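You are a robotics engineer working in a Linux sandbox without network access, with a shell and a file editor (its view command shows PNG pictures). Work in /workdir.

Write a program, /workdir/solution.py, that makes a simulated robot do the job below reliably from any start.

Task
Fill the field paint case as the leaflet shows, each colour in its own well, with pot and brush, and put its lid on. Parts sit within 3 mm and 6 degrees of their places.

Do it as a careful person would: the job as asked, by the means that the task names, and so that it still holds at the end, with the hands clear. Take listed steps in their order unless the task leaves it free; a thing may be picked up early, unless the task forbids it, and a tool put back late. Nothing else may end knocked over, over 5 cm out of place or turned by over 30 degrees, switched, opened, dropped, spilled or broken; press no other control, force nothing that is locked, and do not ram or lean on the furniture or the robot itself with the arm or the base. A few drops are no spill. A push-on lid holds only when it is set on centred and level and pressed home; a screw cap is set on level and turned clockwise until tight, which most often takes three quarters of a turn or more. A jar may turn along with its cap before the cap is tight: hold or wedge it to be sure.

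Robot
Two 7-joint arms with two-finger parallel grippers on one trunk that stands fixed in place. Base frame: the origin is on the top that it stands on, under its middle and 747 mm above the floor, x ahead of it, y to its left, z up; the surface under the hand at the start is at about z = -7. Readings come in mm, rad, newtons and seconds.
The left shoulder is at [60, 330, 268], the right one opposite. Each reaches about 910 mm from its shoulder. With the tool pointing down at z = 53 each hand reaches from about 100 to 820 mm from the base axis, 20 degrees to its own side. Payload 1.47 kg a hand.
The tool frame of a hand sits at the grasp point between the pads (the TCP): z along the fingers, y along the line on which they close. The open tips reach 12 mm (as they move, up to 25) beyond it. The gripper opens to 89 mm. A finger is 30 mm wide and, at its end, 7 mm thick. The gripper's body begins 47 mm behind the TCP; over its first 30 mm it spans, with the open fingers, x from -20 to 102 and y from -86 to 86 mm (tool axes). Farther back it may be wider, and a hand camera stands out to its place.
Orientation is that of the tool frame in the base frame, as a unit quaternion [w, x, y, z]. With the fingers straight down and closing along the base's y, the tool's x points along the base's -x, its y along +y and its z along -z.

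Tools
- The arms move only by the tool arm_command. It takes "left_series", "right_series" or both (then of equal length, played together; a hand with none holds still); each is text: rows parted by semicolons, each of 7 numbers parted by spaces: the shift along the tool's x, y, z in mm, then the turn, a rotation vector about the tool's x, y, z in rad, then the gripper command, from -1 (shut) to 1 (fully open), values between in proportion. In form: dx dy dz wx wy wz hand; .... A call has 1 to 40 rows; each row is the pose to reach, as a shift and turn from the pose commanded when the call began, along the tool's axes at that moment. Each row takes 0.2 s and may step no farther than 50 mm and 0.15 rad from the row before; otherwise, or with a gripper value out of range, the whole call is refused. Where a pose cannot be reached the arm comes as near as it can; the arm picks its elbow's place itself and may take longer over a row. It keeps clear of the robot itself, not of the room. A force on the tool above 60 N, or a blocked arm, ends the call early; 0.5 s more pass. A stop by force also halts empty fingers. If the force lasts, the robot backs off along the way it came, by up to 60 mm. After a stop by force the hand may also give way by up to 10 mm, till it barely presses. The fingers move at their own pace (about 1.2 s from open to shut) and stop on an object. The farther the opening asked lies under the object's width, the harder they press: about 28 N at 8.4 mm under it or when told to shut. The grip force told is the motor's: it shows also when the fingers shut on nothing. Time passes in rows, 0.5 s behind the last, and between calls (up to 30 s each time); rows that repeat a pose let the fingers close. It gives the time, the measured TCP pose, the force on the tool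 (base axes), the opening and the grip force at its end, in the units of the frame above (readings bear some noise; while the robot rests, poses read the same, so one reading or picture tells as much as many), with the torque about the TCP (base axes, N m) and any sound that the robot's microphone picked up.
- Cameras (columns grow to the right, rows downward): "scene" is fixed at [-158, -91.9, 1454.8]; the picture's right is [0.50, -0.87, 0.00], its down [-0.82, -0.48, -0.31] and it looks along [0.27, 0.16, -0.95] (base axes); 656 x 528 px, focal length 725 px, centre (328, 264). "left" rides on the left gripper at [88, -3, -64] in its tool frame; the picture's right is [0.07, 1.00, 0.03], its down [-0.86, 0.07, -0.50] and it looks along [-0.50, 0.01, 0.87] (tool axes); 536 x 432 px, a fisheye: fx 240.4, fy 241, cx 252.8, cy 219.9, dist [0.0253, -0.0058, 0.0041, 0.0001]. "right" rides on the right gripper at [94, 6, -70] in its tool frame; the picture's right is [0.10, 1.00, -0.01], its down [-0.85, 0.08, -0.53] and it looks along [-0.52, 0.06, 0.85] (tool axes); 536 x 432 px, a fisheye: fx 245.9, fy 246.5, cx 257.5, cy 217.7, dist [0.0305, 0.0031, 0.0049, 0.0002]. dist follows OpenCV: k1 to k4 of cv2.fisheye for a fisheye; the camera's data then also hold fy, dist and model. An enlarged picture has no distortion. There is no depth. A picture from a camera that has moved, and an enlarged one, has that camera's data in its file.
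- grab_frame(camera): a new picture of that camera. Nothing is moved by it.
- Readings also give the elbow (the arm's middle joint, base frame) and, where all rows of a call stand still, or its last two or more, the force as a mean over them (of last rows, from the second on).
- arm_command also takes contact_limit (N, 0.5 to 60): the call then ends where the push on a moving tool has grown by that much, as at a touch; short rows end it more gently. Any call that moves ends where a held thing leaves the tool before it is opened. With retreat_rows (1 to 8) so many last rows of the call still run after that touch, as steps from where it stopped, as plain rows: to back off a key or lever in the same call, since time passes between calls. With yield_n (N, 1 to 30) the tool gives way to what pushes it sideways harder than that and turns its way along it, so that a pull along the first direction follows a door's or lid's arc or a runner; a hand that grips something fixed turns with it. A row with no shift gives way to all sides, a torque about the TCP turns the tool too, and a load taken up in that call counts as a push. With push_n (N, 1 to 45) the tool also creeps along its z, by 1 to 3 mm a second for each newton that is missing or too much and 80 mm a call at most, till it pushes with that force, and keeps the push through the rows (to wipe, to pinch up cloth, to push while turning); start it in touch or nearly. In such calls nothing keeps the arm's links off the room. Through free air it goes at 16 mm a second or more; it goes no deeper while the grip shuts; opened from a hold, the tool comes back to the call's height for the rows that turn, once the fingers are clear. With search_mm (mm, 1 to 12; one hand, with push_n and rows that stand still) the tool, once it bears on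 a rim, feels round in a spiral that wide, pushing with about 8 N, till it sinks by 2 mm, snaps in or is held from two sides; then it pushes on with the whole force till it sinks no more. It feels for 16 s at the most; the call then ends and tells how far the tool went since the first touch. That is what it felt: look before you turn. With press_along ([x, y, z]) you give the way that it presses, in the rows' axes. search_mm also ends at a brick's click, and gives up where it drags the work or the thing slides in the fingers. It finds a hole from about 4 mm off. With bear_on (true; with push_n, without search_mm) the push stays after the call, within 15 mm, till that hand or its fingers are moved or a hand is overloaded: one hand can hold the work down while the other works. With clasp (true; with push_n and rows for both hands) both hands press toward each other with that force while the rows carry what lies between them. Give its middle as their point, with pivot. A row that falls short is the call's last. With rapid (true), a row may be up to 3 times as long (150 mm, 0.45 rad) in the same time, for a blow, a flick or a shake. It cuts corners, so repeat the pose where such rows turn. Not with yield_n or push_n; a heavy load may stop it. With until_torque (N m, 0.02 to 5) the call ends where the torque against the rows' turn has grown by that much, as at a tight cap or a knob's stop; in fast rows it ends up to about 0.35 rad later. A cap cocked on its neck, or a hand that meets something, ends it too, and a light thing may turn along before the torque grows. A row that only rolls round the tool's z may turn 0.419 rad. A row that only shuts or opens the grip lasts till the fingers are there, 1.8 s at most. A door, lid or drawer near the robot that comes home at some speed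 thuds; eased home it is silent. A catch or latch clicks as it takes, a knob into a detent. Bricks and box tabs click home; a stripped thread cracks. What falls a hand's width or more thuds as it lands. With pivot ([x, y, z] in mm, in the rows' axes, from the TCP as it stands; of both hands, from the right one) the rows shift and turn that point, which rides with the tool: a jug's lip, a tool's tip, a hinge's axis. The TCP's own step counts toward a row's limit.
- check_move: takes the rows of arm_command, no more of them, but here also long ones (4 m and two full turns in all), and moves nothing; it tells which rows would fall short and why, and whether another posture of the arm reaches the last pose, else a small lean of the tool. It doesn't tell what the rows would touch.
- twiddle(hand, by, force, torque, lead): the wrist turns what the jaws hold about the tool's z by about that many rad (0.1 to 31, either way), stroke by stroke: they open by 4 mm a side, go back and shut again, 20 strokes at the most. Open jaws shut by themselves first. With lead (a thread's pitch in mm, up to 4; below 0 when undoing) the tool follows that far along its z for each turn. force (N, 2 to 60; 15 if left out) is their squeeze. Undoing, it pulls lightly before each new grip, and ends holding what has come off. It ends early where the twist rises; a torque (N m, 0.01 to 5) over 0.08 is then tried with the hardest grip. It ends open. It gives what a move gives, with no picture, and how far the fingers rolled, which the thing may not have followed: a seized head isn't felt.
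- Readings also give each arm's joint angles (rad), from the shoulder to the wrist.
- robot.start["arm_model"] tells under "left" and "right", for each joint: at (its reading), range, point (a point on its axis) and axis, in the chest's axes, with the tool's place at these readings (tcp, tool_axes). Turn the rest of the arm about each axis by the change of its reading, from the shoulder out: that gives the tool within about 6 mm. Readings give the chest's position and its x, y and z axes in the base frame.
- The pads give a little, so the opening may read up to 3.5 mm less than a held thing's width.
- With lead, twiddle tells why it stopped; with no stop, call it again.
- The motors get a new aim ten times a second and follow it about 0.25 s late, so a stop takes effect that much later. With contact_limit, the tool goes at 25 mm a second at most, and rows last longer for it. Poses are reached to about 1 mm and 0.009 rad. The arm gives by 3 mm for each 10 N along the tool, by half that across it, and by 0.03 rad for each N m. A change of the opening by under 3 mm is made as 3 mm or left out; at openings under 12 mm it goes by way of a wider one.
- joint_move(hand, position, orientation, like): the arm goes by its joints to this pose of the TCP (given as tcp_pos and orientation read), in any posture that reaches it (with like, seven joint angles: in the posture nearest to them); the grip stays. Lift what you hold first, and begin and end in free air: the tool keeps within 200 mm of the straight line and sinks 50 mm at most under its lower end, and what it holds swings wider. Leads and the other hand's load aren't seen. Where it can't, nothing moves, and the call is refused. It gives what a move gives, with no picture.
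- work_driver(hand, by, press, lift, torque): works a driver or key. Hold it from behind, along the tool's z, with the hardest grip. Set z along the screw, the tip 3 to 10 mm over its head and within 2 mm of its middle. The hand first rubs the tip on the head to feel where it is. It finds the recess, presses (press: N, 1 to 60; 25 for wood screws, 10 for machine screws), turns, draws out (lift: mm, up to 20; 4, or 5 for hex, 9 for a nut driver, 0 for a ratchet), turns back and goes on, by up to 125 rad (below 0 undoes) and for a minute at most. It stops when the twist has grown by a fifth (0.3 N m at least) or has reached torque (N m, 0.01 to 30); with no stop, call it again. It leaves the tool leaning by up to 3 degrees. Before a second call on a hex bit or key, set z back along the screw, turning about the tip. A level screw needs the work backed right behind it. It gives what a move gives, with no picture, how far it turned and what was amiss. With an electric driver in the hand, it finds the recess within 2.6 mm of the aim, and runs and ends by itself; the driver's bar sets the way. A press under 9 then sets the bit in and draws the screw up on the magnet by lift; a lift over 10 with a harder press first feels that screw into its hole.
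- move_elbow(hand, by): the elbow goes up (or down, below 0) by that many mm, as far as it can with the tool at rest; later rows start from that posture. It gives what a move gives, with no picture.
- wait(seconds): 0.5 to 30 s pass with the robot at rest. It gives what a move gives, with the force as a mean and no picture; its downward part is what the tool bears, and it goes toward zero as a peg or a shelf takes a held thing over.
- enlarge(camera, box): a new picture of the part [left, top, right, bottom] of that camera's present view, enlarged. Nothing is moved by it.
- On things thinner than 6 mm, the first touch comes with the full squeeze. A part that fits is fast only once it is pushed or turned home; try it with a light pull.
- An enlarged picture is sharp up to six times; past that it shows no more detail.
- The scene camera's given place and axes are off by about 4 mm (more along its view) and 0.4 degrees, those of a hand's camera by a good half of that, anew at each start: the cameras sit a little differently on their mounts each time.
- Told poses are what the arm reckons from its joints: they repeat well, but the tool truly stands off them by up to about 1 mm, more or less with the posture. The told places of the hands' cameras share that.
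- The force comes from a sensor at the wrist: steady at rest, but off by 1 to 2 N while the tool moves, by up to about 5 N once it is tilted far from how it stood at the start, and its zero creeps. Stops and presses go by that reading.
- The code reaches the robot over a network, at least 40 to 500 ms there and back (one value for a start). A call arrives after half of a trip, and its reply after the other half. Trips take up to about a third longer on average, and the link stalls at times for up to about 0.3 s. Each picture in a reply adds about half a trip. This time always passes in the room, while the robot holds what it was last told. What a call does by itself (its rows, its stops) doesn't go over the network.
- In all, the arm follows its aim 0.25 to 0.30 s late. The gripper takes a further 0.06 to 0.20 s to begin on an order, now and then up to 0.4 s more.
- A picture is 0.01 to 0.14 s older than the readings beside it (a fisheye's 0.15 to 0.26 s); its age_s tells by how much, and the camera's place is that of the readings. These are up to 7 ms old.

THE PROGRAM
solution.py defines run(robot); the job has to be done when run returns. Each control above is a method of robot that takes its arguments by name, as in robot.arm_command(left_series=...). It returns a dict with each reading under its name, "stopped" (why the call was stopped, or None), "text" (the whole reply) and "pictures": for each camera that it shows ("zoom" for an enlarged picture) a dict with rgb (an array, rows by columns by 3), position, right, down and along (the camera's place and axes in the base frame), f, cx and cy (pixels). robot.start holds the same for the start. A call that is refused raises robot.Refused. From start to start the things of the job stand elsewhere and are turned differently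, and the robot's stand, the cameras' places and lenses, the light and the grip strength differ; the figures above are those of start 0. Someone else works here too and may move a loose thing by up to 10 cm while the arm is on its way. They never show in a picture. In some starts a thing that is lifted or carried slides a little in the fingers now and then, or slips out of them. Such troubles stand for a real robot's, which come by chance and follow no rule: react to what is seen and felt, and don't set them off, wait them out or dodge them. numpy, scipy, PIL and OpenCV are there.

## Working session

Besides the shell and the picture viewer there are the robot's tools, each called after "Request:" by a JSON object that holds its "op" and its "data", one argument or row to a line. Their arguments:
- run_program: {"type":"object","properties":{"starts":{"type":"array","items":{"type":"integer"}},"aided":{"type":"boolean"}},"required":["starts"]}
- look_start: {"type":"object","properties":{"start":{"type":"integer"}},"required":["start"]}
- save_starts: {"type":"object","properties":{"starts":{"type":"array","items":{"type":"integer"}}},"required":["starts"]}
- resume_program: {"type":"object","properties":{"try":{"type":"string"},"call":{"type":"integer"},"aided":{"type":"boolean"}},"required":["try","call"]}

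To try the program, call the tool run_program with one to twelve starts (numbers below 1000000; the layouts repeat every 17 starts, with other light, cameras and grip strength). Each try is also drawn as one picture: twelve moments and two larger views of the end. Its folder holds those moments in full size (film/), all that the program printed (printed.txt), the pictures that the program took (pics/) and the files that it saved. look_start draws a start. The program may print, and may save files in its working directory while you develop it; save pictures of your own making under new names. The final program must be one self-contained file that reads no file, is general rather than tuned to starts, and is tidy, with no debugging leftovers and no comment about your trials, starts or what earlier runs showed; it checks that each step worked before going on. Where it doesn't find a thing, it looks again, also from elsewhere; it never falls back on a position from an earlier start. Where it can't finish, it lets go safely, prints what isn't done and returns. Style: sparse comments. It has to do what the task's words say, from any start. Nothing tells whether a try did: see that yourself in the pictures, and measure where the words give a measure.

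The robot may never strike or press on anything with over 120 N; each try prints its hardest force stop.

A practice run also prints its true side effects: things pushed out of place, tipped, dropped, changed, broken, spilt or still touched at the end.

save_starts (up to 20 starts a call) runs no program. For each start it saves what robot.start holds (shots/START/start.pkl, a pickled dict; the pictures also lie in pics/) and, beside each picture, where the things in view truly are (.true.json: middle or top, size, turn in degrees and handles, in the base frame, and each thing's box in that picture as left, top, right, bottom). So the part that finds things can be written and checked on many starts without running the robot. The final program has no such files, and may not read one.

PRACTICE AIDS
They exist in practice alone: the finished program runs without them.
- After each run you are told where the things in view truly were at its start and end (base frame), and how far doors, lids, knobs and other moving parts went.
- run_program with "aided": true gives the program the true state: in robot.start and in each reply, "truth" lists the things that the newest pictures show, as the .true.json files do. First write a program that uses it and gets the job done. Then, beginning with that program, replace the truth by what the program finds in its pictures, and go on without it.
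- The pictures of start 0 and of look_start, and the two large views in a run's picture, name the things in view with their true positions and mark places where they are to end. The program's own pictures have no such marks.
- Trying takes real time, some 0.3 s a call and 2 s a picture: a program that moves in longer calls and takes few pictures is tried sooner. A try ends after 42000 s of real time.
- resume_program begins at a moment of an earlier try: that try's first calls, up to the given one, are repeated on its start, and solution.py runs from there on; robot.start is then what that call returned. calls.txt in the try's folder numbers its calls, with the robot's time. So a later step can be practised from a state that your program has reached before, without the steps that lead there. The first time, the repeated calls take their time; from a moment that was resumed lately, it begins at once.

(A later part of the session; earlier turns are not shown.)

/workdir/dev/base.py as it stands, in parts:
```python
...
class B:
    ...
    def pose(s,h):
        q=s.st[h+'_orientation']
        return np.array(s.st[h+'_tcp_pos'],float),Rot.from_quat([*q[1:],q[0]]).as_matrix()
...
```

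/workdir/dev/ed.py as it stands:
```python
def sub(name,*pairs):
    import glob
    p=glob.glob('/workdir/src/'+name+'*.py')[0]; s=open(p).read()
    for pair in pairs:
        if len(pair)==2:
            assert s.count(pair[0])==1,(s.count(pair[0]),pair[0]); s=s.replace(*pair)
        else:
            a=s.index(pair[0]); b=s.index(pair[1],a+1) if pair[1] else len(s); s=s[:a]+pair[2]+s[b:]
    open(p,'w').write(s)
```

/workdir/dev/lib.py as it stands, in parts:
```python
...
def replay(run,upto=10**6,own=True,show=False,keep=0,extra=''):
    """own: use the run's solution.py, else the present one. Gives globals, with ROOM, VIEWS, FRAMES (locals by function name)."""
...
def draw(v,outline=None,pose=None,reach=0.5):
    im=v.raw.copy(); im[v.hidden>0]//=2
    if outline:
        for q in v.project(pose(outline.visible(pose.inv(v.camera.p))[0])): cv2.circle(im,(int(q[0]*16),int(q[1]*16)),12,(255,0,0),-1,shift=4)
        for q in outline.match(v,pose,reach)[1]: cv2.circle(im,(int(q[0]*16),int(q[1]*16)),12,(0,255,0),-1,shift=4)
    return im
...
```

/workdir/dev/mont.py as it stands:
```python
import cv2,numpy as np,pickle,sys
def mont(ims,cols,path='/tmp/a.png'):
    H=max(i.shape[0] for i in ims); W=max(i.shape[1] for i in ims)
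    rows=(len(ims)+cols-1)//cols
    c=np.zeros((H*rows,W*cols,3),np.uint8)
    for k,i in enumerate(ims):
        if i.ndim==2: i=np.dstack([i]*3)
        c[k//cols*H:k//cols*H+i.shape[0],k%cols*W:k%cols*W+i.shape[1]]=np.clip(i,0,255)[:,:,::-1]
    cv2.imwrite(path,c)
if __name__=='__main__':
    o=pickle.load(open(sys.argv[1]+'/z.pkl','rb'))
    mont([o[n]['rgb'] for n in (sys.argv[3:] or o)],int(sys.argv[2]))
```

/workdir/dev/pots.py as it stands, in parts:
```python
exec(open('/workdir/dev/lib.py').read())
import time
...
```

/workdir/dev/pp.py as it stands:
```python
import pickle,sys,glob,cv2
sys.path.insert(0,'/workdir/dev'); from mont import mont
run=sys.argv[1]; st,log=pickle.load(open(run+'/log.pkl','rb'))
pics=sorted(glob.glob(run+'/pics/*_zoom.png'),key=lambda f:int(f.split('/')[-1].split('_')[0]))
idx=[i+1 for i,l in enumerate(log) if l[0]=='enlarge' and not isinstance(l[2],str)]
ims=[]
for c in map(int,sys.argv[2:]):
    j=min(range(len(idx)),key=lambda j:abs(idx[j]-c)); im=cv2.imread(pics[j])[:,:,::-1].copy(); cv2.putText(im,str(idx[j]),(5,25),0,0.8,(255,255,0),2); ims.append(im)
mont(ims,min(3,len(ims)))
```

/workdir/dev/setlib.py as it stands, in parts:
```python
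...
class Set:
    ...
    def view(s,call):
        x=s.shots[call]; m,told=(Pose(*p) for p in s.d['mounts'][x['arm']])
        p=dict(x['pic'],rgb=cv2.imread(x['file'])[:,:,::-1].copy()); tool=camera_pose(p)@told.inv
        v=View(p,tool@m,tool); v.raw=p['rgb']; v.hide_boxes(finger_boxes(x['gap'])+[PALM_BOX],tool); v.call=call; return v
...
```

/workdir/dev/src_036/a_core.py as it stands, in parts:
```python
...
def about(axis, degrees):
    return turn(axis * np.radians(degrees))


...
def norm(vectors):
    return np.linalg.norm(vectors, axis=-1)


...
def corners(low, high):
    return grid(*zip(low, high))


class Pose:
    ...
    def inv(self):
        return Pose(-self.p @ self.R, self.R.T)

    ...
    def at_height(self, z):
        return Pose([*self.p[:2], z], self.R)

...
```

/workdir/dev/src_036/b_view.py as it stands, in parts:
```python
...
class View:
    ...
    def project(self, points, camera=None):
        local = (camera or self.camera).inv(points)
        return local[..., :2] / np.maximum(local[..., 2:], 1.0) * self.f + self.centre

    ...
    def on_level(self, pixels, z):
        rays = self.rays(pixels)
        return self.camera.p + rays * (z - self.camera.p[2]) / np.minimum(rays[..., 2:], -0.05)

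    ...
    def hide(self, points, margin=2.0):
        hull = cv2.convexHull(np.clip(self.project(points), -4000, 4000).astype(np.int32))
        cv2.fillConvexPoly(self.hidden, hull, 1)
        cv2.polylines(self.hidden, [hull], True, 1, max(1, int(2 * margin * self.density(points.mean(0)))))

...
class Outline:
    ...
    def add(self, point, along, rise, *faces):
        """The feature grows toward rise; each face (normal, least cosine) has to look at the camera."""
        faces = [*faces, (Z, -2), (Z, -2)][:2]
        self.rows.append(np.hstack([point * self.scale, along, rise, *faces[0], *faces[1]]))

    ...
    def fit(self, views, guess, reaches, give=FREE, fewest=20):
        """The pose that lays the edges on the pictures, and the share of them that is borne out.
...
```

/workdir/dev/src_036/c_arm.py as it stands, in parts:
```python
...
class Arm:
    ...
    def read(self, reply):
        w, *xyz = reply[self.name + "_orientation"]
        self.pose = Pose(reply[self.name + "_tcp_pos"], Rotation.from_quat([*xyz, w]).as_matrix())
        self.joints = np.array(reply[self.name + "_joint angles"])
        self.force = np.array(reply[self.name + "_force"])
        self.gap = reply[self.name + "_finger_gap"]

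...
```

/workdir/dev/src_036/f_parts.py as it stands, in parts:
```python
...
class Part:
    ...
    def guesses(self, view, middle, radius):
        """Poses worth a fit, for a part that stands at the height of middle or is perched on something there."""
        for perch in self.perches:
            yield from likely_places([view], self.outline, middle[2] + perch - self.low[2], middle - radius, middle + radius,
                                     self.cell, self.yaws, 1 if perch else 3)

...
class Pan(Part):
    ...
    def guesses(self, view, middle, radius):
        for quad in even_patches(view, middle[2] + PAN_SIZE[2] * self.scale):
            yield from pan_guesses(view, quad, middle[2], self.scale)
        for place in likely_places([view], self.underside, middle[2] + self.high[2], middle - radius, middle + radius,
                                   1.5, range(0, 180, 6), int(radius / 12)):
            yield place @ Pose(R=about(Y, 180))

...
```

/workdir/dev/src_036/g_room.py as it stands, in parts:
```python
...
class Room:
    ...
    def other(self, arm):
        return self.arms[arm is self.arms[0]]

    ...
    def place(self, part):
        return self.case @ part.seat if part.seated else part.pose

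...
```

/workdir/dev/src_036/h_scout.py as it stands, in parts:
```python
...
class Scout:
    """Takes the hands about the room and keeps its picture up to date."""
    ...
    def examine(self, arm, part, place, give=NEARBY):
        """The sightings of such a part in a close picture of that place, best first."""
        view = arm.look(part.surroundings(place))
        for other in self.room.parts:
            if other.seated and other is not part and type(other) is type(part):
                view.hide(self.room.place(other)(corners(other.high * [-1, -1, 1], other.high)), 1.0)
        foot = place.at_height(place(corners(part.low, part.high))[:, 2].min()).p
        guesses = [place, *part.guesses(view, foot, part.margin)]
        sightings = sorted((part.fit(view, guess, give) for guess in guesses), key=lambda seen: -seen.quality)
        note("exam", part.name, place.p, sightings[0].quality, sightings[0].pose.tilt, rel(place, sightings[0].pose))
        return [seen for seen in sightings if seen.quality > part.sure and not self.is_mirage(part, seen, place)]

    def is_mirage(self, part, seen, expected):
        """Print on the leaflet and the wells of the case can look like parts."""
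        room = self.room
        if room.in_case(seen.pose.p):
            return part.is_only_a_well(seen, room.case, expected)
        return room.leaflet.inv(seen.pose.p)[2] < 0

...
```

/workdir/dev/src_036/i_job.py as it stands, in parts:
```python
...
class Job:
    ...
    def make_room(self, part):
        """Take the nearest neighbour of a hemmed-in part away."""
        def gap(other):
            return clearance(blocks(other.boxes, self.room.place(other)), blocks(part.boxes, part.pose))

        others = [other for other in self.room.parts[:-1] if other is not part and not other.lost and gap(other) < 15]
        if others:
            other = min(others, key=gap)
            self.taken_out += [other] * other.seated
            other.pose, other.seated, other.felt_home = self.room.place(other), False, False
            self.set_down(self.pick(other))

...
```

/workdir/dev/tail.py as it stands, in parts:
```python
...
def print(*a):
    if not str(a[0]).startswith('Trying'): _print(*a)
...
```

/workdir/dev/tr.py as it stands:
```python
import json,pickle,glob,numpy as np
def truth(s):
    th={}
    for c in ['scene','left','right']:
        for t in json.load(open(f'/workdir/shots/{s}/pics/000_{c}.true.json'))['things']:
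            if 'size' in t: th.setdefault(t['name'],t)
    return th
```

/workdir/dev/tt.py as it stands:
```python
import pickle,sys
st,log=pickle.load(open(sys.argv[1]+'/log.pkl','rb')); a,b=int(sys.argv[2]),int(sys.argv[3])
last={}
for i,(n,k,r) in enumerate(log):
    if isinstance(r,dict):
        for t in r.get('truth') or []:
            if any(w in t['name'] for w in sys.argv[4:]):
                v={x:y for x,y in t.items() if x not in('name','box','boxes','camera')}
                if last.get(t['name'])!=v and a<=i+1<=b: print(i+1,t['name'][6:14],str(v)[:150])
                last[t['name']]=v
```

View /tmp/a.png

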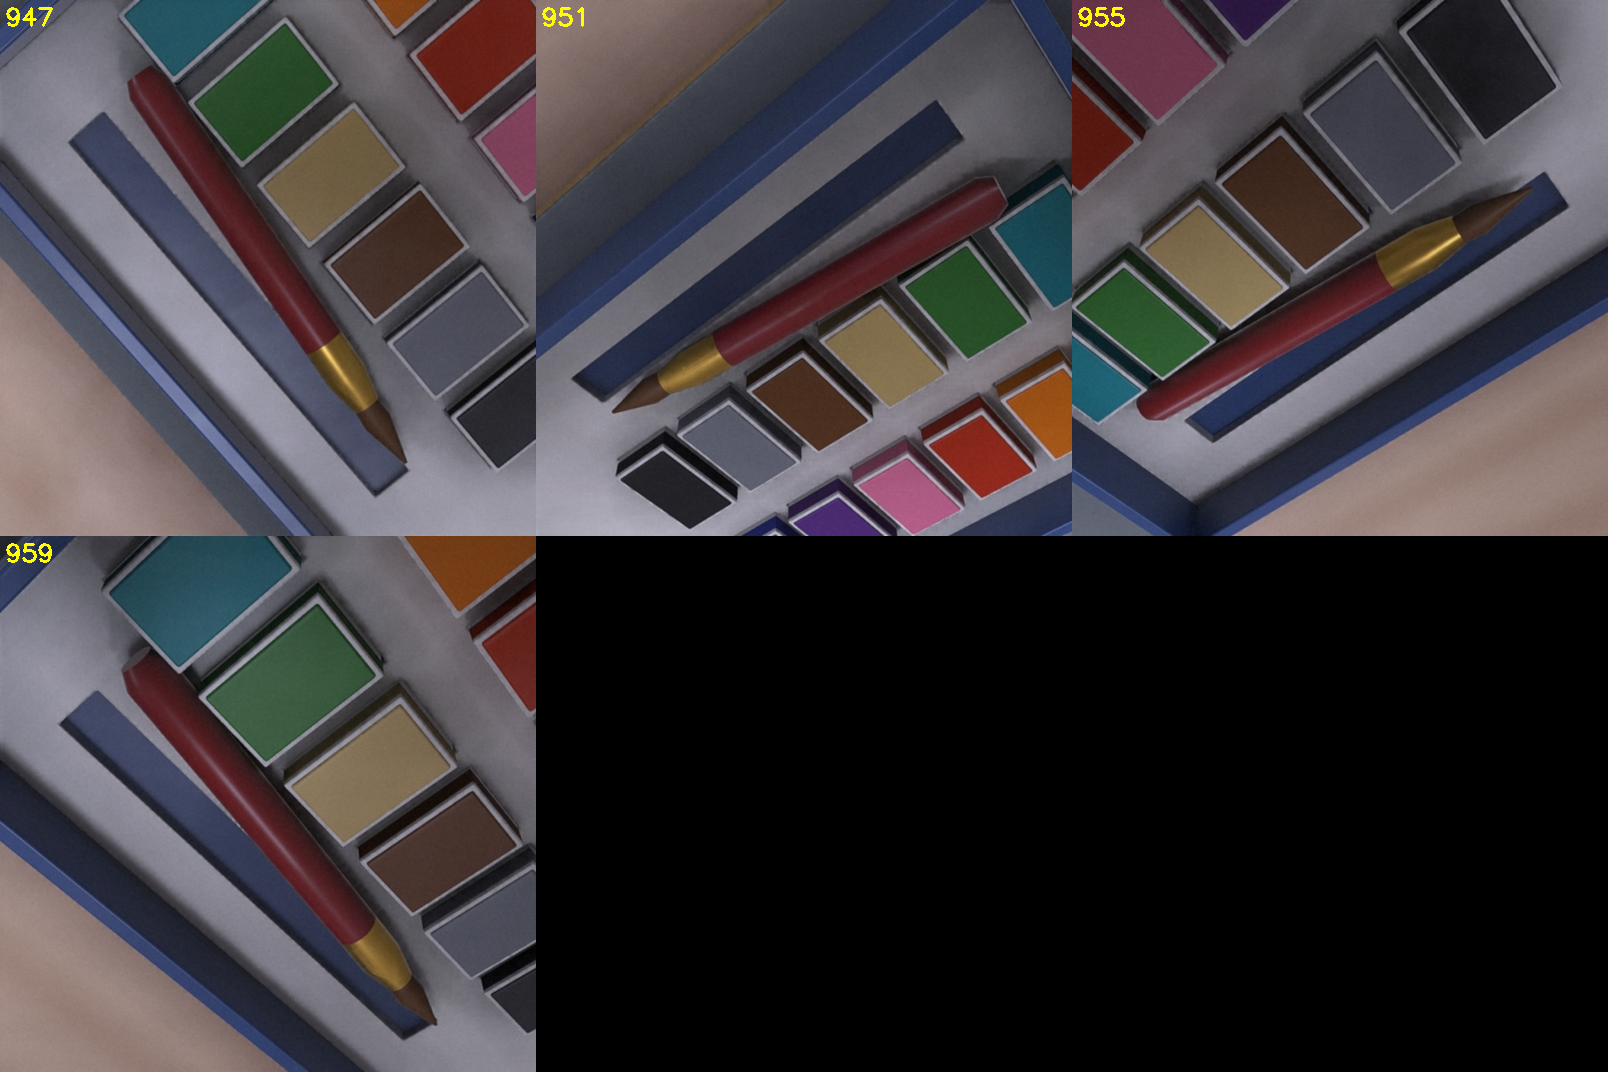

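```bash
cd /workdir; python3 - <<'E'
exec(open('/workdir/dev/ed.py').read())
sub('i',("""            self.taken_out += [other] * other.seated
""","""            if other.seated:
                self.taken_out.append(other)
"""))
E
grep -n "\] \* [a-z(]" src/*.py | grep -v "np\.\|scale" | head -20; grep -n "pan 5\|TROUBLE\|FORCED" runs/037_start5/notes.txt | cut -c1-170 | awk 'NR<70'
```

```text
src/b_view.py:141:        lines = pixels[:, None] + offsets[:, None] * normals[:, None]
src/b_view.py:153:        return points[found], (pixels + shift[:, None] * normals)[found], normals[found], len(points)
src/g_room.py:274:        flattest = [max(slants.values(), key=lambda slant: abs(slant.R[2]).max()), slants[0]] * anyhow
47:#158 t149 assign pan 5 [348.63 212.26  11.75] 1.01 0.82 [0.46 0.26 0.66] [0.43 0.3  0.64]
98:#295 t299 grip pan 5 left 7.63 32.56 8.00 [   0.     0.   -23.1   -0.    -0.  -180. ]
99:#303 t306 exam pan 5 [348.63 212.26  11.75] 0.83 0.92 [-0.1 -0.6  0.7 -0.7 -0.2  0.3]
101:#311 t315 FORCED DROP pan 5 [347.53   0.83  76.67]
102:#312 t317 TROUBLE forced drop of pan 5
103:#323 t330 exam pan 5 [330.3    5.35  18.29] 0.40 14.51 [  25.1   -8.    -7.5 -106.    -3.7    1.1]
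104:#324 t330 exam pan 5 [343.31  14.25  26.06] 0.40 19.49 [  32.6   -5.6    7.1 -118.8  -10.6    7.5]
105:#325 t330 exam pan 5 [353.24  62.65   9.29] 0.37 88.83 [   0.8   48.6   11.   -39.5  -97.1 -100.2]
106:#330 t335 exam pan 5 [282.57   1.26   9.92] 0.37 159.28 [ 0.2 -1.7  1.7 35.5  1.7 -0.9]
107:#331 t335 exam pan 5 [286.16 -25.55  11.05] 0.41 164.48 [ 0.   0.1 -0.   0.2  0.3  0.1]
108:#336 t340 exam pan 5 [222.04 -46.87  16.06] 0.33 95.68 [-0.5 -0.  -3.1  0.5 22.9  0.1]
109:#343 t351 exam pan 5 [421.38 119.73  14.82] 0.56 132.49 [ 31.7   4.7 -71.3 -34.1  66.7  41.9]
110:#344 t351 exam pan 5 [362.17  39.15  10.78] 0.31 56.36 [  9.9  68.   -7.7  92.4 -81.7  38.1]
111:#345 t351 exam pan 5 [335.35  72.96  14.42] 0.36 53.26 [  1.  -58.3  11.5 -51.3 -71.4 -39.3]
112:#346 t351 exam pan 5 [390.51 -57.67  21.87] 0.31 80.52 [ 1.9 -0.2 -0.1  0.6  1.  -0.1]
113:#347 t351 exam pan 5 [341.26 -18.98  13.53] 0.43 61.91 [ 17.7 -34.7 -50.4 -12.4 -12.7   0.7]
114:#348 t351 exam pan 5 [356.02  64.61  14.48] 0.35 142.71 [ -2.4   0.2   1.2  -0.7 -14.1   0.1]
115:#349 t351 exam pan 5 [315.     4.91  11.3 ] 0.39 1.63 [-24.9 -52.2  -6.2 126.7 125.6  13.9]
116:#350 t351 exam pan 5 [281.53  28.17   8.07] 0.37 54.48 [ 56.3   7.3 -11.7   4.2 -16.6  -7.9]
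117:#358 t363 exam pan 5 [233.76 -42.19  11.87] 0.46 174.39 [ 0.   0.5 -0.2 -0.2  0.1 -0.2]
119:#393 t410 exam pan 5 [343.88  13.4   28.18] 0.21 35.79 [  31.    -8.6    5.5   15.   -75.4 -153.6]
120:#394 t410 exam pan 5 [322.91  21.02  22.21] 0.30 1.50 [-36.6  -8.5  13.7 -71.8  70.3  67.2]
121:#402 t422 exam pan 5 [355.13 -43.93   7.44] 0.39 33.86 [ 0.3  1.   0.9 -1.3 -3.1  1.5]
122:#415 t438 exam pan 5 [279.3   84.97  12.36] 0.48 5.32 [ -0.7   0.6   0.7 170.5   4.8  26.5]
124:#427 t452 exam pan 5 [ 350.85 -237.91   10.28] 0.61 3.38 [-39.7  22.   -3.  -26.4 -87.8 150.8]
```

```bash
cd /workdir; cat src/e_find.py | sed -n 1,125p; sed -n 1,30p src/f_parts.py; cat runs/037_start5/printed.txt | cut -c1-150 | head -40
```

```text
# ---------------------------------------------------------------- finding things

def directions(vectors, signed):
    """Where the sign of an edge is open, the angles are doubled."""
    x, y = vectors[..., 0], vectors[..., 1]
    return vectors if signed else np.stack([x * x - y * y, 2 * x * y], -1)


def plan_slopes(views, outline, z, low, high, cell):
    """Directions of the feature's slopes on a map of the level z, from all these views."""
    xs, ys = np.meshgrid(np.arange(low[0], high[0], cell), np.arange(low[1], high[1], cell))
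    places = np.dstack([xs, ys, np.full_like(xs, z)])
    total, count = np.zeros((*xs.shape, 2), np.float32), np.zeros(xs.shape, np.float32)
    for view in views:
        pixels = view.project(places)
        shown = cv2.erode(view.shows(pixels).astype(np.uint8), np.ones((5, 5)))
        if not shown.any():
            continue
        blur = 0.6 * cell * np.median(view.density(places[shown > 0]))
        level = sample(cv2.GaussianBlur(getattr(view, outline.feature), (0, 0), blur), pixels)
        slopes = np.dstack([cv2.Sobel(level, -1, 1, 0), cv2.Sobel(level, -1, 0, 1)]) / 4
        slopes /= np.hypot(norm(slopes), outline.contrast)[..., None]
        total += directions(slopes, outline.signed) * shown[..., None]
        count += shown
    return total / np.maximum(count, 1)[..., None]


def likely_places(views, outline, z, low, high, cell, yaws, count=4):
    """Level poses within these bounds at which the outline agrees best with the pictures."""
    points, _, rise = outline.visible(1e4 * Z)
    half = int(norm(points[:, :2]).max() / cell) + 2
    slopes = plan_slopes(views, outline, z + np.median(points[:, 2]),
                         np.subtract(low[:2], half * cell), np.add(high[:2], (half + 1) * cell), cell)
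    best, best_yaw = -np.inf, 0.0
    for yaw in yaws:
        R = about(Z, yaw)
        at = np.round(points @ R.T / cell).astype(int) + half
        stamp = np.zeros((2 * half + 1, 2 * half + 1, 2), np.float32)
        np.add.at(stamp, (at[:, 1], at[:, 0]), directions((rise @ R.T)[:, :2], outline.signed))
        score = cv2.matchTemplate(slopes, stamp, cv2.TM_CCORR)
        best, best_yaw = np.maximum(best, score), np.where(score > best, yaw, best_yaw)
    for _ in range(count):
        row, column = np.unravel_index(best.argmax(), best.shape)
        yield Pose([low[0] + column * cell, low[1] + row * cell, z], about(Z, best_yaw[row, column]))
        cv2.circle(best, (int(column), int(row)), int(14 / cell), -1e6, -1)


def best_of(fits):
    return max(fits, key=lambda fit: fit[1], default=(None, 0.0))


def four_corners(contour):
    hull = cv2.convexHull(contour).astype(np.float32)
    if len(hull) < 4:
        return None
    quad = cv2.approxPolyN(hull, 4).reshape(-1, 2)
    return quad if cv2.contourArea(contour) > 0.72 * cv2.contourArea(quad) else None


def even_patches(view, z):
    """Corners of the evenly coloured patches that could be a face of a pan."""
    density = view.density(view.on_level(np.array(view.hidden.shape[::-1]) / 2, z))
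    blur = max(0.3, 0.25 * density)
    tone = np.log(cv2.GaussianBlur(view.rgb, (0, 0), blur) + 50)
    slope = np.hypot(cv2.Sobel(tone, -1, 1, 0), cv2.Sobel(tone, -1, 0, 1)).max(2) * np.hypot(1, blur) / 8
    for limit in (0.045, 0.02):
        count, labels, boxes, middles = cv2.connectedComponentsWithStats(np.uint8(slope < limit), connectivity=4)
        areas = boxes[:, 4] / view.density(view.on_level(middles, z)) ** 2
        for label in np.flatnonzero((areas > 25) & (areas < 1200) & (np.arange(count) > 0)):
            patch = cv2.dilate(np.uint8(labels == label), np.ones((3, 3)), iterations=int(1.5 + blur))
            quad = four_corners(cv2.findContours(patch, cv2.RETR_EXTERNAL, cv2.CHAIN_APPROX_SIMPLE)[0][0])
            if quad is not None and view.shows(quad).all():
                yield quad


def pan_guesses(view, quad, floor, scale):
    """Poses of a pan on about this floor that would show such a patch."""
    half = np.array(PAN_SIZE) * scale / 2
    flat = view.on_level(quad, floor + 2 * half[2])
    sides = sorted([flat[1] - flat[0] + flat[2] - flat[3], flat[2] - flat[1] + flat[3] - flat[0]], key=norm)
    short, long = norm(np.array(sides)) / 2 / scale
    if not 13 < long < 48:
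        return
    face = Pose(flat.mean(0), about(Z, bearing(sides[1]) - 90))
    if 14 < short < 24 and 25 < long < 36:
        yield face + -half[2] * Z
        yield face @ Pose(-half[2] * Z, about(Y, 180))
    if short < 9:
        rise, R = (half[0], about(Y, 90)) if long > 27 else (half[1], about(Y, 90) @ about(Z, 90))
        band = Pose(view.on_level(quad, floor + 2 * rise).mean(0), face.R)
        for spin in (0, 180):
            yield band.spun(spin) @ Pose(-rise * Z, R) @ Pose(-(BAND_LOW + BAND_HIGH) / 2 * Z)
    if 6 < short < 34:
        cake = np.array([[1, 1, 0], [1, -1, 0], [-1, -1, 0], [-1, 1, 0]]) * [*CAKE_SIZE, 0] * scale / 2
        clockwise = quad if cv2.contourArea(quad, True) > 0 else quad[::-1]
        for first in (0, 1):
            image = (np.roll(clockwise, first, 0) - view.centre) / view.f
            for spin in cv2.solvePnPGeneric(cake, image, np.eye(3), None, flags=cv2.SOLVEPNP_IPPE)[1]:
                guess = Pose(face.p, view.camera.R @ turn(spin))
                misfit = norm(view.project(guess(cake)) - np.roll(clockwise, first, 0)).max()
                if misfit < 3 * view.density(face.p):
                    yield guess.backed(PAN_RIM * scale)


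def pan_colour(view, pose, scale):
    """The paint's colour as a share of the pan's own white, or None where too little shows."""
    look = unit(pose.inv(view.camera.p))
    if look[2] > 0.45:
        paint = grid(np.linspace(-7, 7, 5), np.linspace(-12, 12, 7), [PAN_RIM + 0.5])
        rim = rectangle(np.add(CAKE_SIZE, 1.15), step=2)
        white = [point + PAN_RIM * Z for point, out in rim if out @ look > -0.45]
    else:
        side = [point for point, out in rectangle(PAN_SIZE[:2], step=2, trim=3) if out @ look > 0.55]
        paint, white = [p + 1.3 * Z for p in side], [p - 3.2 * Z for p in side]
    if not len(white):
        return None
    paint, white = (view.colours(pose(np.multiply(points, scale))) for points in (paint, white))
    if min(len(paint), len(white)) < 5:
        return None
    return np.median(paint, 0) / np.maximum(np.median(white, 0), 1)


def colour_gaps(first, second):
    """Squared differences between two lists of colours, each trait in units of its scatter.

# ---------------------------------------------------------------- the parts

Sighting = namedtuple("Sighting", "pose quality view colour")
Grip = namedtuple("Grip", "cost tool width arm spread", defaults=(None, 0.0))
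NEARBY = (30, 30, 8, 30, 30, 40)


class Part:
    """A loose thing with its seat in the case's frame."""

    twins = [np.eye(3), about(Z, 180)]
    foot = 4.65
    pitches = range(-170, 181, 10)
    inset, engaged, rise, depth = 1.6, 2.0, 2.6, WELL_DEPTH
    likely, sure, margin = 0.38, 0.5, 12.0
    cell, finest, yaws, perches = 1.0, 0.4, [0], (0, 9, 18, 27)
    push, vantage, looks = 6.0, (0, 0, -35), 1

    def __init__(self, name, scale, outline, boxes, place):
        self.name, self.scale, self.outline = name, scale, outline
        self.boxes = np.array(boxes, float) * scale
        self.low, self.high = self.boxes[:, 0].min(0), self.boxes[:, 1].max(0)
        self.seat = Pose(np.multiply(place, scale))
        self.pose, self.lost = None, True
        self.felt_home = self.seated = False
        self.thickness = min(self.high - self.low)
        self.failed_poses, self.stopovers, self.cramps = [], Counter(), 0

    def failures(self, arm, tool):
        """How often taking the part or setting it down has failed with the tool about there."""
Leaving the pan 5 for now: the pan 5 is nowhere to be seen
Stopping: experiment ends at pan 5
Not done. Not in place: pan 5, pan 6, pan 7, pan 8, pan 9, pan 10, pan 11, pan 12, brush, pot, lid
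real 599 s, cpu 41 s, 273 MB
```

```bash
cd /workdir; python3 dev/pp.py runs/037_start5 322 323 324 329 393 394; python3 dev/tt.py runs/037_start5 311 330 "pan" | grep -v "'tilt': 0" | tail -3
```

```text
311 purple p {'centre': [342.0, 13.0, 38.0], 'size': [21.0, 33.0, 12.0], 'yaw': 99.0, 'tilt': 90, 'foot_top_z': [22.0, 55.0]}
```

View /tmp/a.png

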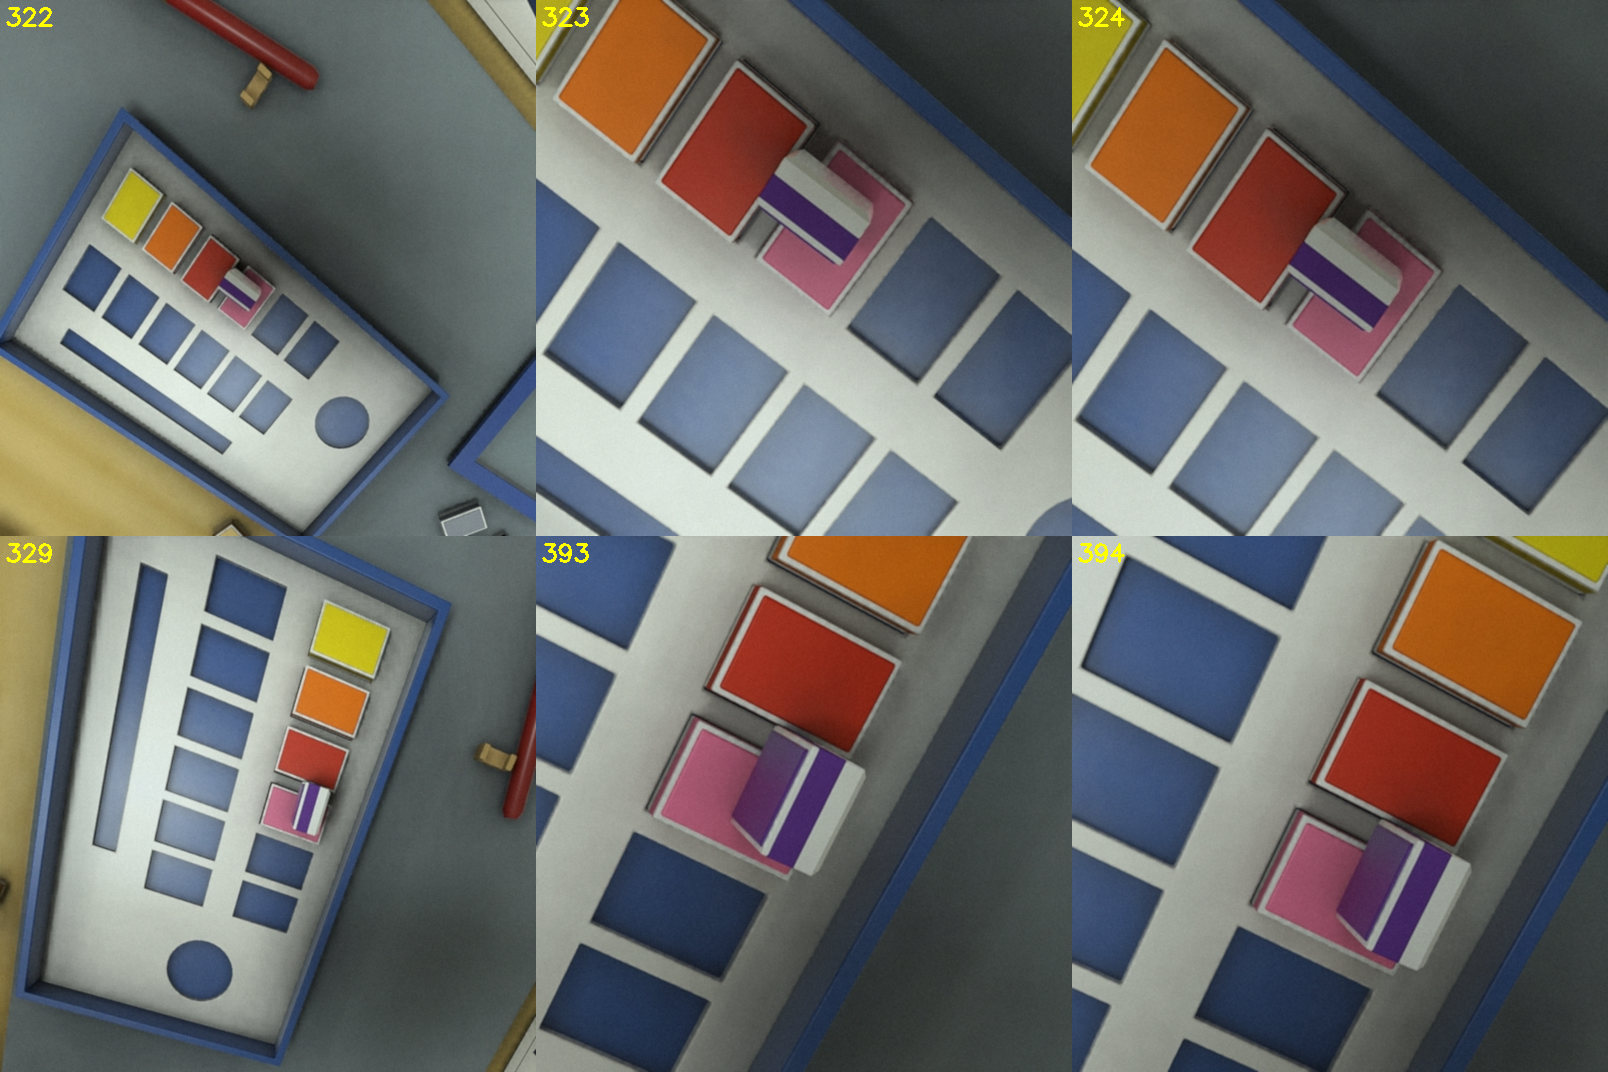

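```bash
cd /workdir; cat src/b_view.py | sed -n 1,186p; cat dev/exp7.py
```

```text
# ---------------------------------------------------------------- pictures and outlines

class View:
    """An enlarged (pinhole) picture with the camera's and the tool's pose."""

    def __init__(self, picture, camera, tool):
        self.rgb = cv2.GaussianBlur(np.asarray(picture["rgb"], np.float32), (0, 0), 0.7)
        self.camera, self.tool, self.f = camera, tool, picture["f"]
        self.centre = np.array([picture["cx"], picture["cy"]]) - 0.5
        self.hidden = np.zeros(self.rgb.shape[:2], np.uint8)

    @cached_property
    def white(self):
        return self.rgb.min(2)

    @cached_property
    def bright(self):
        return 100 * np.log(self.rgb[..., :2].mean(2) + 20)

    @cached_property
    def blue(self):
        return self.rgb[..., 2] - 0.92 * self.rgb[..., 0]

    @cached_property
    def red(self):
        return 200 * np.maximum(self.rgb[..., 0] - 1.3 * self.rgb[..., 1], 0) / (self.rgb[..., 0] + 60)

    @cached_property
    def gold(self):
        return 200 * np.maximum(self.rgb[..., 1] - 1.2 * self.rgb[..., 2], 0) / (self.rgb[..., 1] + 150)

    @cached_property
    def warm(self):
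        return 200 * (self.rgb[..., 0] - self.rgb[..., 2]) / (self.rgb[..., 0] + self.rgb[..., 2] + 20)

    def project(self, points, camera=None):
        local = (camera or self.camera).inv(points)
        return local[..., :2] / np.maximum(local[..., 2:], 1.0) * self.f + self.centre

    def rays(self, pixels):
        flat = (np.asarray(pixels, float) - self.centre) / self.f
        return np.concatenate([flat, np.ones_like(flat[..., :1])], -1) @ self.camera.R.T

    def on_level(self, pixels, z):
        rays = self.rays(pixels)
        return self.camera.p + rays * (z - self.camera.p[2]) / np.minimum(rays[..., 2:], -0.05)

    def density(self, points):
        """Pixels per mm at these points."""
        return self.f / np.maximum(self.camera.inv(points)[..., 2], 20.0)

    def hide(self, points, margin=2.0):
        hull = cv2.convexHull(np.clip(self.project(points), -4000, 4000).astype(np.int32))
        cv2.fillConvexPoly(self.hidden, hull, 1)
        cv2.polylines(self.hidden, [hull], True, 1, max(1, int(2 * margin * self.density(points.mean(0)))))

    def hide_boxes(self, boxes, pose, margin=2.0):
        for box in boxes:
            self.hide(pose(corners(*box)), margin)

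    def shows(self, pixels):
        at = np.round(pixels).astype(int)
        inside = np.clip(at, 0, np.array(self.hidden.shape[::-1]) - 1)
        return (at == inside).all(-1) & (self.hidden[inside[..., 1], inside[..., 0]] == 0)

    def colours(self, points):
        pixels = self.project(points)
        return sample(self.rgb, pixels[None])[0][self.shows(pixels)]


def sample(image, pixels):
    pixels = pixels.astype(np.float32)
    return cv2.remap(image, pixels[..., 0], pixels[..., 1], cv2.INTER_LINEAR, borderMode=cv2.BORDER_REPLICATE)


def rectangle(size, centre=(0, 0), step=3.0, trim=1.5):
    """Points along a level rectangle, each with its outward normal."""
    half = np.array([*size, 0]) / 2
    for out in (X, Y, -X, -Y):
        along = np.cross(Z, out)
        length = abs(half @ along) - trim
        for t in np.linspace(-length, length, max(2, int(2 * length / step) + 1)):
            yield np.array([*centre, 0]) + out * half + t * along, out


def circle(radius, centre=(0, 0), count=36):
    for k in range(count):
        out = about(Z, 360 * k / count) @ X
        yield np.array([*centre, 0]) + radius * out, out


FREE = (30, 30, 30, 40, 40, 40)
LEVEL = (30, 30, 30, 0.01, 0.01, 40)
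RESTING = (30, 30, 0.01, 0.01, 0.01, 40)
SLIDING = (30, 30, 0.01, 0.01, 0.01, 0.01)


class Outline:
    """The edges of a thing, as steps in one feature of the picture."""

    def __init__(self, feature, scale, contrast=5.0, signed=True):
        self.feature, self.scale, self.contrast, self.signed = feature, scale, contrast, signed
        self.rows = []

    def add(self, point, along, rise, *faces):
        """The feature grows toward rise; each face (normal, least cosine) has to look at the camera."""
        faces = [*faces, (Z, -2), (Z, -2)][:2]
        self.rows.append(np.hstack([point * self.scale, along, rise, *faces[0], *faces[1]]))

    def level_edge(self, point, out, z, rise, *faces):
        self.add(point + z * Z, np.cross(Z, out), rise, *faces)

    def wall(self, ring, facing, rise, z_seen, z_unseen):
        """An upright wall bounds the feature at one height if it is seen, else at another."""
        for point, out in ring:
            self.level_edge(point, out, z_seen, rise * out, (facing * out, 0))
            self.level_edge(point, out, z_unseen, rise * out, (-facing * out, 0))

    @cached_property
    def table(self):
        return np.array(self.rows)

    def visible(self, eye):
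        rows = self.table
        look = unit(eye - rows[:, :3])
        rows = rows[((look * rows[:, 9:12]).sum(1) > rows[:, 12]) & ((look * rows[:, 13:16]).sum(1) > rows[:, 16])]
        return rows[:, :3], rows[:, 3:6], rows[:, 6:9]

    def match(self, view, pose, reach):
        """Model points, the edge pixels found for them, the edges' normals, and how many were sought."""
        points, along, rise = self.visible(pose.inv(view.camera.p))
        pixels = view.project(pose(points))
        shown = view.shows(pixels)
        points, along, rise, pixels = points[shown], along[shown], rise[shown], pixels[shown]
        if not len(points):
            return points, pixels, pixels, 0
        normals = unit(view.project(pose(points + 0.1 * along)) - pixels)[:, ::-1] * [-1, 1]
        normals *= np.sign(((view.project(pose(points + 0.1 * rise)) - pixels) * normals).sum(1))[:, None]
        span = np.clip(reach * view.density(pose(points)), 1.6, 60)[:, None]
        offsets = np.arange(-np.ceil(span.max()) - 2, np.ceil(span.max()) + 2.1, 0.5)
        lines = pixels[:, None] + offsets[:, None] * normals[:, None]
        beside = 1.5 * normals[:, None, ::-1] * [-1, 1]
        values = sum(sample(getattr(view, self.feature), lines + k * beside) for k in (-1, 0, 1)) / 3
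        slope = values[:, 4:] - values[:, :-4]
        slope = slope if self.signed else abs(slope)
        before, here, after, offsets = slope[:, :-2], slope[:, 1:-1], slope[:, 2:], offsets[3:-3]
        peak = (here >= before) & (here > after) & (here > self.contrast) & (abs(offsets) <= span)
        worth = here * (peak & view.shows(lines[:, 3:-3])) * (1 - 0.5 * (offsets / span) ** 2)
        best = np.arange(len(points)), worth.argmax(1)
        bend = np.minimum(before[best] - 2 * here[best] + after[best], -1e-6)
        shift = offsets[best[1]] + 0.25 * (before[best] - after[best]) / bend
        found = worth[best] > 0
        return points[found], (pixels + shift[:, None] * normals)[found], normals[found], len(points)

    def fit(self, views, guess, reaches, give=FREE, fewest=20):
        """The pose that lays the edges on the pictures, and the share of them that is borne out.

        give tells how freely the pose may leave the guess: mm along, degrees about the base axes.
        """
        pose = guess
        stiffness = np.diag(1 / np.r_[give[:3], np.radians(give[3:])] ** 2)
        for reach in reaches:
            matches = [(view, *self.match(view, pose, reach)) for view in views]
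            if sum(len(match[1]) for match in matches) < fewest:
                return guess, 0.0
            for _ in range(4):
                misses, slopes, pixel = map(np.concatenate, zip(*(edge_misses(pose, *m[:4]) for m in matches)))
                weights = 1 / (1 + (misses / np.maximum(reach / 4, 0.4 * pixel)) ** 2)
                drift = np.r_[pose.p - guess.p, cv2.Rodrigues(pose.R @ guess.R.T)[0].ravel()]
                change = -np.linalg.solve((slopes.T * weights) @ slopes + stiffness,
                                          slopes.T @ (weights * misses) + stiffness @ drift)
                pose = Pose(pose.p + change[:3], turn(change[3:]) @ pose.R)
        close = (abs(misses) < 0.4 * reaches[-1] + 0.5 * pixel).sum()
        return pose, close / (sum(match[4] for match in matches) + fewest)


def edge_misses(pose, view, points, pixels, normals):
    """Misses across the edges in mm, their slopes by shift and turn, and the size of a pixel."""
    world = pose(points)
    projected = view.project(world)
    pixel = 1 / view.density(world)
    depthward = -((projected - view.centre) * normals).sum(1) / view.f
    push = np.c_[normals, depthward] @ view.camera.R.T
    return ((projected - pixels) * normals).sum(1) * pixel, np.c_[push, np.cross(world - pose.p, push)], pixel



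_rng = None
_glide = Arm.glide
def glide(self, poses, *onward):
    global _rng
    if _rng is None: _rng = np.random.default_rng(int(abs(self.rest_pose.p.sum()) * 100))
    part = self.part
    if part and onward and not getattr(part, 'dropped', False):
        path = steps(self.aim, [*poses, *onward], mm=35)
        if len(path) <= 38 and self.can_follow(path):
            part.dropped = True
            if isinstance(part, Pan) and _rng.random() < 0.55:
                return _glide(self, poses, *onward)
            k = max(1, int(len(path) * _rng.uniform(0.35, 1.0)))
            path += [path[-1]] * 2
            key = self.name + '_series'
            text = self.series(path[:k], 0.001)[key] + ';' + self.series(path[k:k + 2], self.width + 10)[key]
            self.read(self.robot.arm_command(**{key: text})); self.aim = path[k + 1]
            note('FORCED DROP', part.name, path[k].p)
            self.grip(0)
            raise Trouble('forced drop of ' + part.name)
    return _glide(self, poses, *onward)
Arm.glide = glide

class Cap(BaseException): pass
_put = Job.put_in
def put_in(self, part):
    _put(self, part)
    if not part.seated: raise GiveUp('experiment ends at ' + part.name)
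Job.put_in = put_in
```

```bash
cd /workdir; python3 - <<'E'
exec(open('/workdir/dev/ed.py').read())
sub('h',("""        for other in self.room.parts:
            if other.seated and other is not part and type(other) is type(part):
                view.hide(self.room.place(other)(corners(other.high * [-1, -1, 1], other.high)), 1.0)
""","""        neighbours = [self.room.place(other) for other in self.room.parts
                      if other.seated and other is not part and type(other) is type(part)]
        for neighbour in neighbours:
            top = neighbour(corners(part.high * [-1, -1, 1], part.high))
            beside = abs(neighbour.inv(view.on_level(view.project(place.p), top[0, 2])))[:2] > part.high[:2] + 8
            if beside.any():
                view.hide(top, 1.0)
"""),
("""        return [seen for seen in sightings if seen.quality > part.sure and not self.is_mirage(part, seen, place)]
""","""        return [seen for seen in sightings if seen.quality > part.sure and not self.is_mirage(part, seen, place)
                and all(norm(neighbour.p - seen.pose.p) > 8 for neighbour in neighbours)]
"""))
E
cat > /tmp/t1.py <<'E'
exec(open('/workdir/dev/lib.py').read())
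G=replay('runs/037_start5',395,own=True,keep=320)
room=G['ROOM']; V=G['VIEWS']; part=room.parts[4]
class A:
    def __init__(s,v): s.v=v
    def look(s,*a): s.v.hidden[:]=0; return s.v
sc=Scout(room); note=lambda *a: print(*a)
for wide,closes in ((322,(323,324)),(329,()),(392,(393,394))):
    v=V[wide]; target=np.array([347,0,room.board_top])
    rough=sorted([part.fit(v,g) for g in part.guesses(v,target,175)],key=lambda s:-s.quality)
    for s in rough:
        if norm(s.pose.p[:2]-[342,13])<25 and s.quality>0.25:
            print(wide,'rough',s.pose.p,round(s.pose.tilt),round(s.quality,2))
            for c in closes:
                print('   ',c,[(n.pose.p,round(n.pose.tilt),round(n.quality,2)) for n in sc.examine(A(V[c]),part,s.pose)])
E
python3 /tmp/t1.py 2>&1 | cut -c1-250 | tail -50
```

```text
392 rough [323.28  20.95  22.62] 91 0.48
exam pan 5 [323.28  20.95  22.62] 0.7946428571428571 1.7467954205176701 [ 13.7  -7.5 -11.7 -70.4  68.3  69.3]
    393 []
exam pan 5 [323.28  20.95  22.62] 0.7946428571428571 1.8155666455438202 [ 13.7  -7.6 -11.7 -70.3  68.2  69.4]
    394 []
392 rough [333.04   6.89  16.12] 56 0.41
exam pan 5 [333.04   6.89  16.12] 0.40594059405940597 90.00097185752996 [  0.7  -6.3 -17.  -34.4   8.8  -1.3]
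    393 []
exam pan 5 [333.04   6.89  16.12] 0.40594059405940597 90.81144900512673 [  0.6  -6.4 -17.2 -35.2   8.7  -1. ]
    394 []
392 rough [341.49  12.14  16.  ] 48 0.32
exam pan 5 [341.49  12.14  16.  ] 0.4158415841584158 90.15729243272227 [   0.6   -8.6    3.5 -137.5   -8.8    9.6]
    393 []
exam pan 5 [341.49  12.14  16.  ] 0.4158415841584158 91.25852854229672 [   0.6   -8.7    3.8 -138.6   -8.7   10.1]
    394 []
392 rough [345.07  11.67  17.59] 32 0.32
exam pan 5 [345.07  11.67  17.59] 0.40625 174.12875026918886 [ -1.3 -17.5   0.   97.8 106.7 -23.9]
    393 []
exam pan 5 [345.07  11.67  17.59] 0.39603960396039606 91.10080456642727 [   0.5   -4.8    0.  -121.5  -11.5   -4.8]
    394 []
392 rough [335.95  34.84  16.09] 174 0.29
exam pan 5 [335.95  34.84  16.09] 0.7857142857142857 1.102248538372417 [   0.2    0.9   -0.     0.5 -175.8    3.7]
    393 []
exam pan 5 [335.95  34.84  16.09] 0.7946428571428571 1.1507363503260295 [   0.2    0.9   -0.     0.5 -175.9    3.7]
    394 []
392 rough [336.64  34.49  14.48] 166 0.29
exam pan 5 [336.64  34.49  14.48] 0.7946428571428571 2.670295581855771 [ -0.2   1.   -0.3   1.3 171.1 -15. ]
    393 []
exam pan 5 [336.64  34.49  14.48] 0.7946428571428571 2.725140488178276 [ -0.3   1.   -0.2   1.3 171.1 -14.9]
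    394 []
392 rough [348.66  11.75  21.7 ] 89 0.29
exam pan 5 [348.66  11.75  21.7 ] 0.3888888888888889 174.80273247294716 [ -2.5 -10.3  10.3  63.7  67.9 -68.3]
    393 []
exam pan 5 [348.66  11.75  21.7 ] 0.40594059405940597 91.46565198070248 [  0.6  -3.8  -0.2 179.2   1.8   1.6]
    394 []
392 rough [348.66  11.75  21.7 ] 89 0.29
exam pan 5 [348.66  11.75  21.7 ] 0.3888888888888889 174.82049888960213 [ -2.5 -10.3  10.3  63.8  67.9 -68.3]
    393 []
exam pan 5 [348.66  11.75  21.7 ] 0.40594059405940597 91.48362004778964 [  0.6  -3.8  -0.2 179.2   1.8   1.6]
    394 []
392 rough [338.64  14.19  21.93] 93 0.28
exam pan 5 [338.64  14.19  21.93] 0.38 89.81188902177226 [   1.6   -4.3   -9.1  -12.4   -4.9 -179.4]
    393 []
exam pan 5 [338.64  14.19  21.93] 0.46534653465346537 94.61767268771045 [   1.8   -4.3  -10.6  -14.     2.8 -178.2]
    394 []
392 rough [355.54   9.69  11.45] 175 0.27
exam pan 5 [355.54   9.69  11.45] 0.375 174.38141255948312 [-4.4  0.1  0.8  1.7 -9.6 -1.8]
    393 []
exam pan 5 [355.54   9.69  11.45] 0.45544554455445546 93.15130899521903 [ 6.3  3.3 -4.6 67.3 60.9 74.7]
    394 []
```

```bash
cd /workdir; cat > /tmp/t1.py <<'E'
exec(open('/workdir/dev/lib.py').read())
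G=replay('runs/037_start5',395,own=True,keep=320)
room=G['ROOM']; V=G['VIEWS']; part=room.parts[4]
class A:
    def __init__(s,v): s.v=v
    def look(s,*a): s.v.hidden[:]=0; return s.v
sc=Scout(room); note=lambda *a: 0
for wide,closes in ((322,(323,324)),(329,())):
    v=V[wide]; target=np.array([347,0,room.board_top])
    rough=sorted([part.fit(v,g) for g in part.guesses(v,target,175)],key=lambda s:-s.quality)
    for s in rough:
        if norm(s.pose.p[:2]-[342,13])<15 and s.quality>0.3:
            print(wide,'rough',s.pose.p,round(s.pose.tilt),round(s.quality,2))
            for c in closes:
                print('   ',c,[(n.pose.p,round(n.pose.tilt),round(n.quality,2)) for n in sc.examine(A(V[c]),part,s.pose)])
ims=[]
for c in (323,324,393,394):
    v=V[c]; v.hidden[:]=0
    best=max((part.fit(v,Pose([342,13,38],about(Z,y)@about(X,r))) for y in range(0,360,9) for r in (90,)),key=lambda s:s.quality)
    print(c,best.pose.p,best.pose.tilt,best.quality); ims.append(draw(v,part.outline,best.pose))
mont(ims,2)
E
python3 /tmp/t1.py 2>&1 | cut -c1-250 | tail -30
```

```text
    323 []
    324 []
322 rough [343.63  14.29  26.65] 102 0.43
    323 []
    324 []
322 rough [340.41  13.63  21.99] 88 0.4
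    323 []
    324 []
322 rough [340.41  13.64  21.98] 88 0.4
    323 []
    324 []
322 rough [342.41  14.17  26.13] 74 0.35
    323 []
    324 []
322 rough [329.1    5.76  23.03] 96 0.35
    323 []
    324 []
322 rough [341.92  14.15  25.31] 75 0.34
    323 []
    324 []
329 rough [333.43   6.64  16.52] 53 0.64
329 rough [330.09   5.99  14.82] 49 0.51
329 rough [330.12   6.09  15.27] 49 0.51
329 rough [332.86   6.59  16.69] 51 0.5
329 rough [343.47  12.16  22.39] 91 0.45
329 rough [343.47  12.13  22.39] 91 0.45
323 [343.62  14.22  39.69] 96.2686242866634 0.6506024096385542
324 [341.29  14.06  38.86] 88.38065617976235 0.7058823529411765
393 [341.78  13.62  37.89] 89.71986781183513 0.801980198019802
394 [341.82  13.6   37.72] 89.74001418097166 0.801980198019802
```

```bash
cd /workdir; python3 - <<'E'
exec(open('/workdir/dev/ed.py').read())
sub('h',("""        for neighbour in neighbours:
            top =""","""        floors = {place(corners(part.low, part.high))[:, 2].min()}
        for neighbour in neighbours:
            top ="""),
("""                view.hide(top, 1.0)
        foot = place.at_height(place(corners(part.low, part.high))[:, 2].min()).p
        guesses = [place, *part.guesses(view, foot, part.margin)]
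""","""                view.hide(top, 1.0)
            else:
                floors.add(round(top[0, 2]))
        guesses = [place] + [guess for z in floors for guess in part.guesses(view, place.at_height(z).p, part.margin)]
"""))
E
python3 /tmp/t1.py 2>&1 | cut -c1-250 | tail -40
```

```text
Trying again: forced drop of pan 5
end
322 rough [330.3    5.35  18.29] 92 0.64
    323 []
    324 []
322 rough [343.31  14.25  26.06] 101 0.43
    323 []
    324 []
322 rough [343.63  14.29  26.65] 102 0.43
    323 []
    324 []
322 rough [340.41  13.63  21.99] 88 0.4
    323 []
    324 []
322 rough [340.41  13.64  21.98] 88 0.4
    323 []
    324 []
322 rough [342.41  14.17  26.13] 74 0.35
    323 []
    324 []
322 rough [329.1    5.76  23.03] 96 0.35
    323 []
    324 []
322 rough [341.92  14.15  25.31] 75 0.34
    323 []
    324 []
329 rough [333.43   6.64  16.52] 53 0.64
329 rough [330.09   5.99  14.82] 49 0.51
329 rough [330.12   6.09  15.27] 49 0.51
329 rough [332.86   6.59  16.69] 51 0.5
329 rough [343.47  12.16  22.39] 91 0.45
329 rough [343.47  12.13  22.39] 91 0.45
323 [343.62  14.22  39.69] 96.2686242866634 0.6506024096385542
324 [341.29  14.06  38.86] 88.38065617976235 0.7058823529411765
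393 [341.78  13.62  37.89] 89.71986781183513 0.801980198019802
394 [341.82  13.6   37.72] 89.74001418097166 0.801980198019802
```

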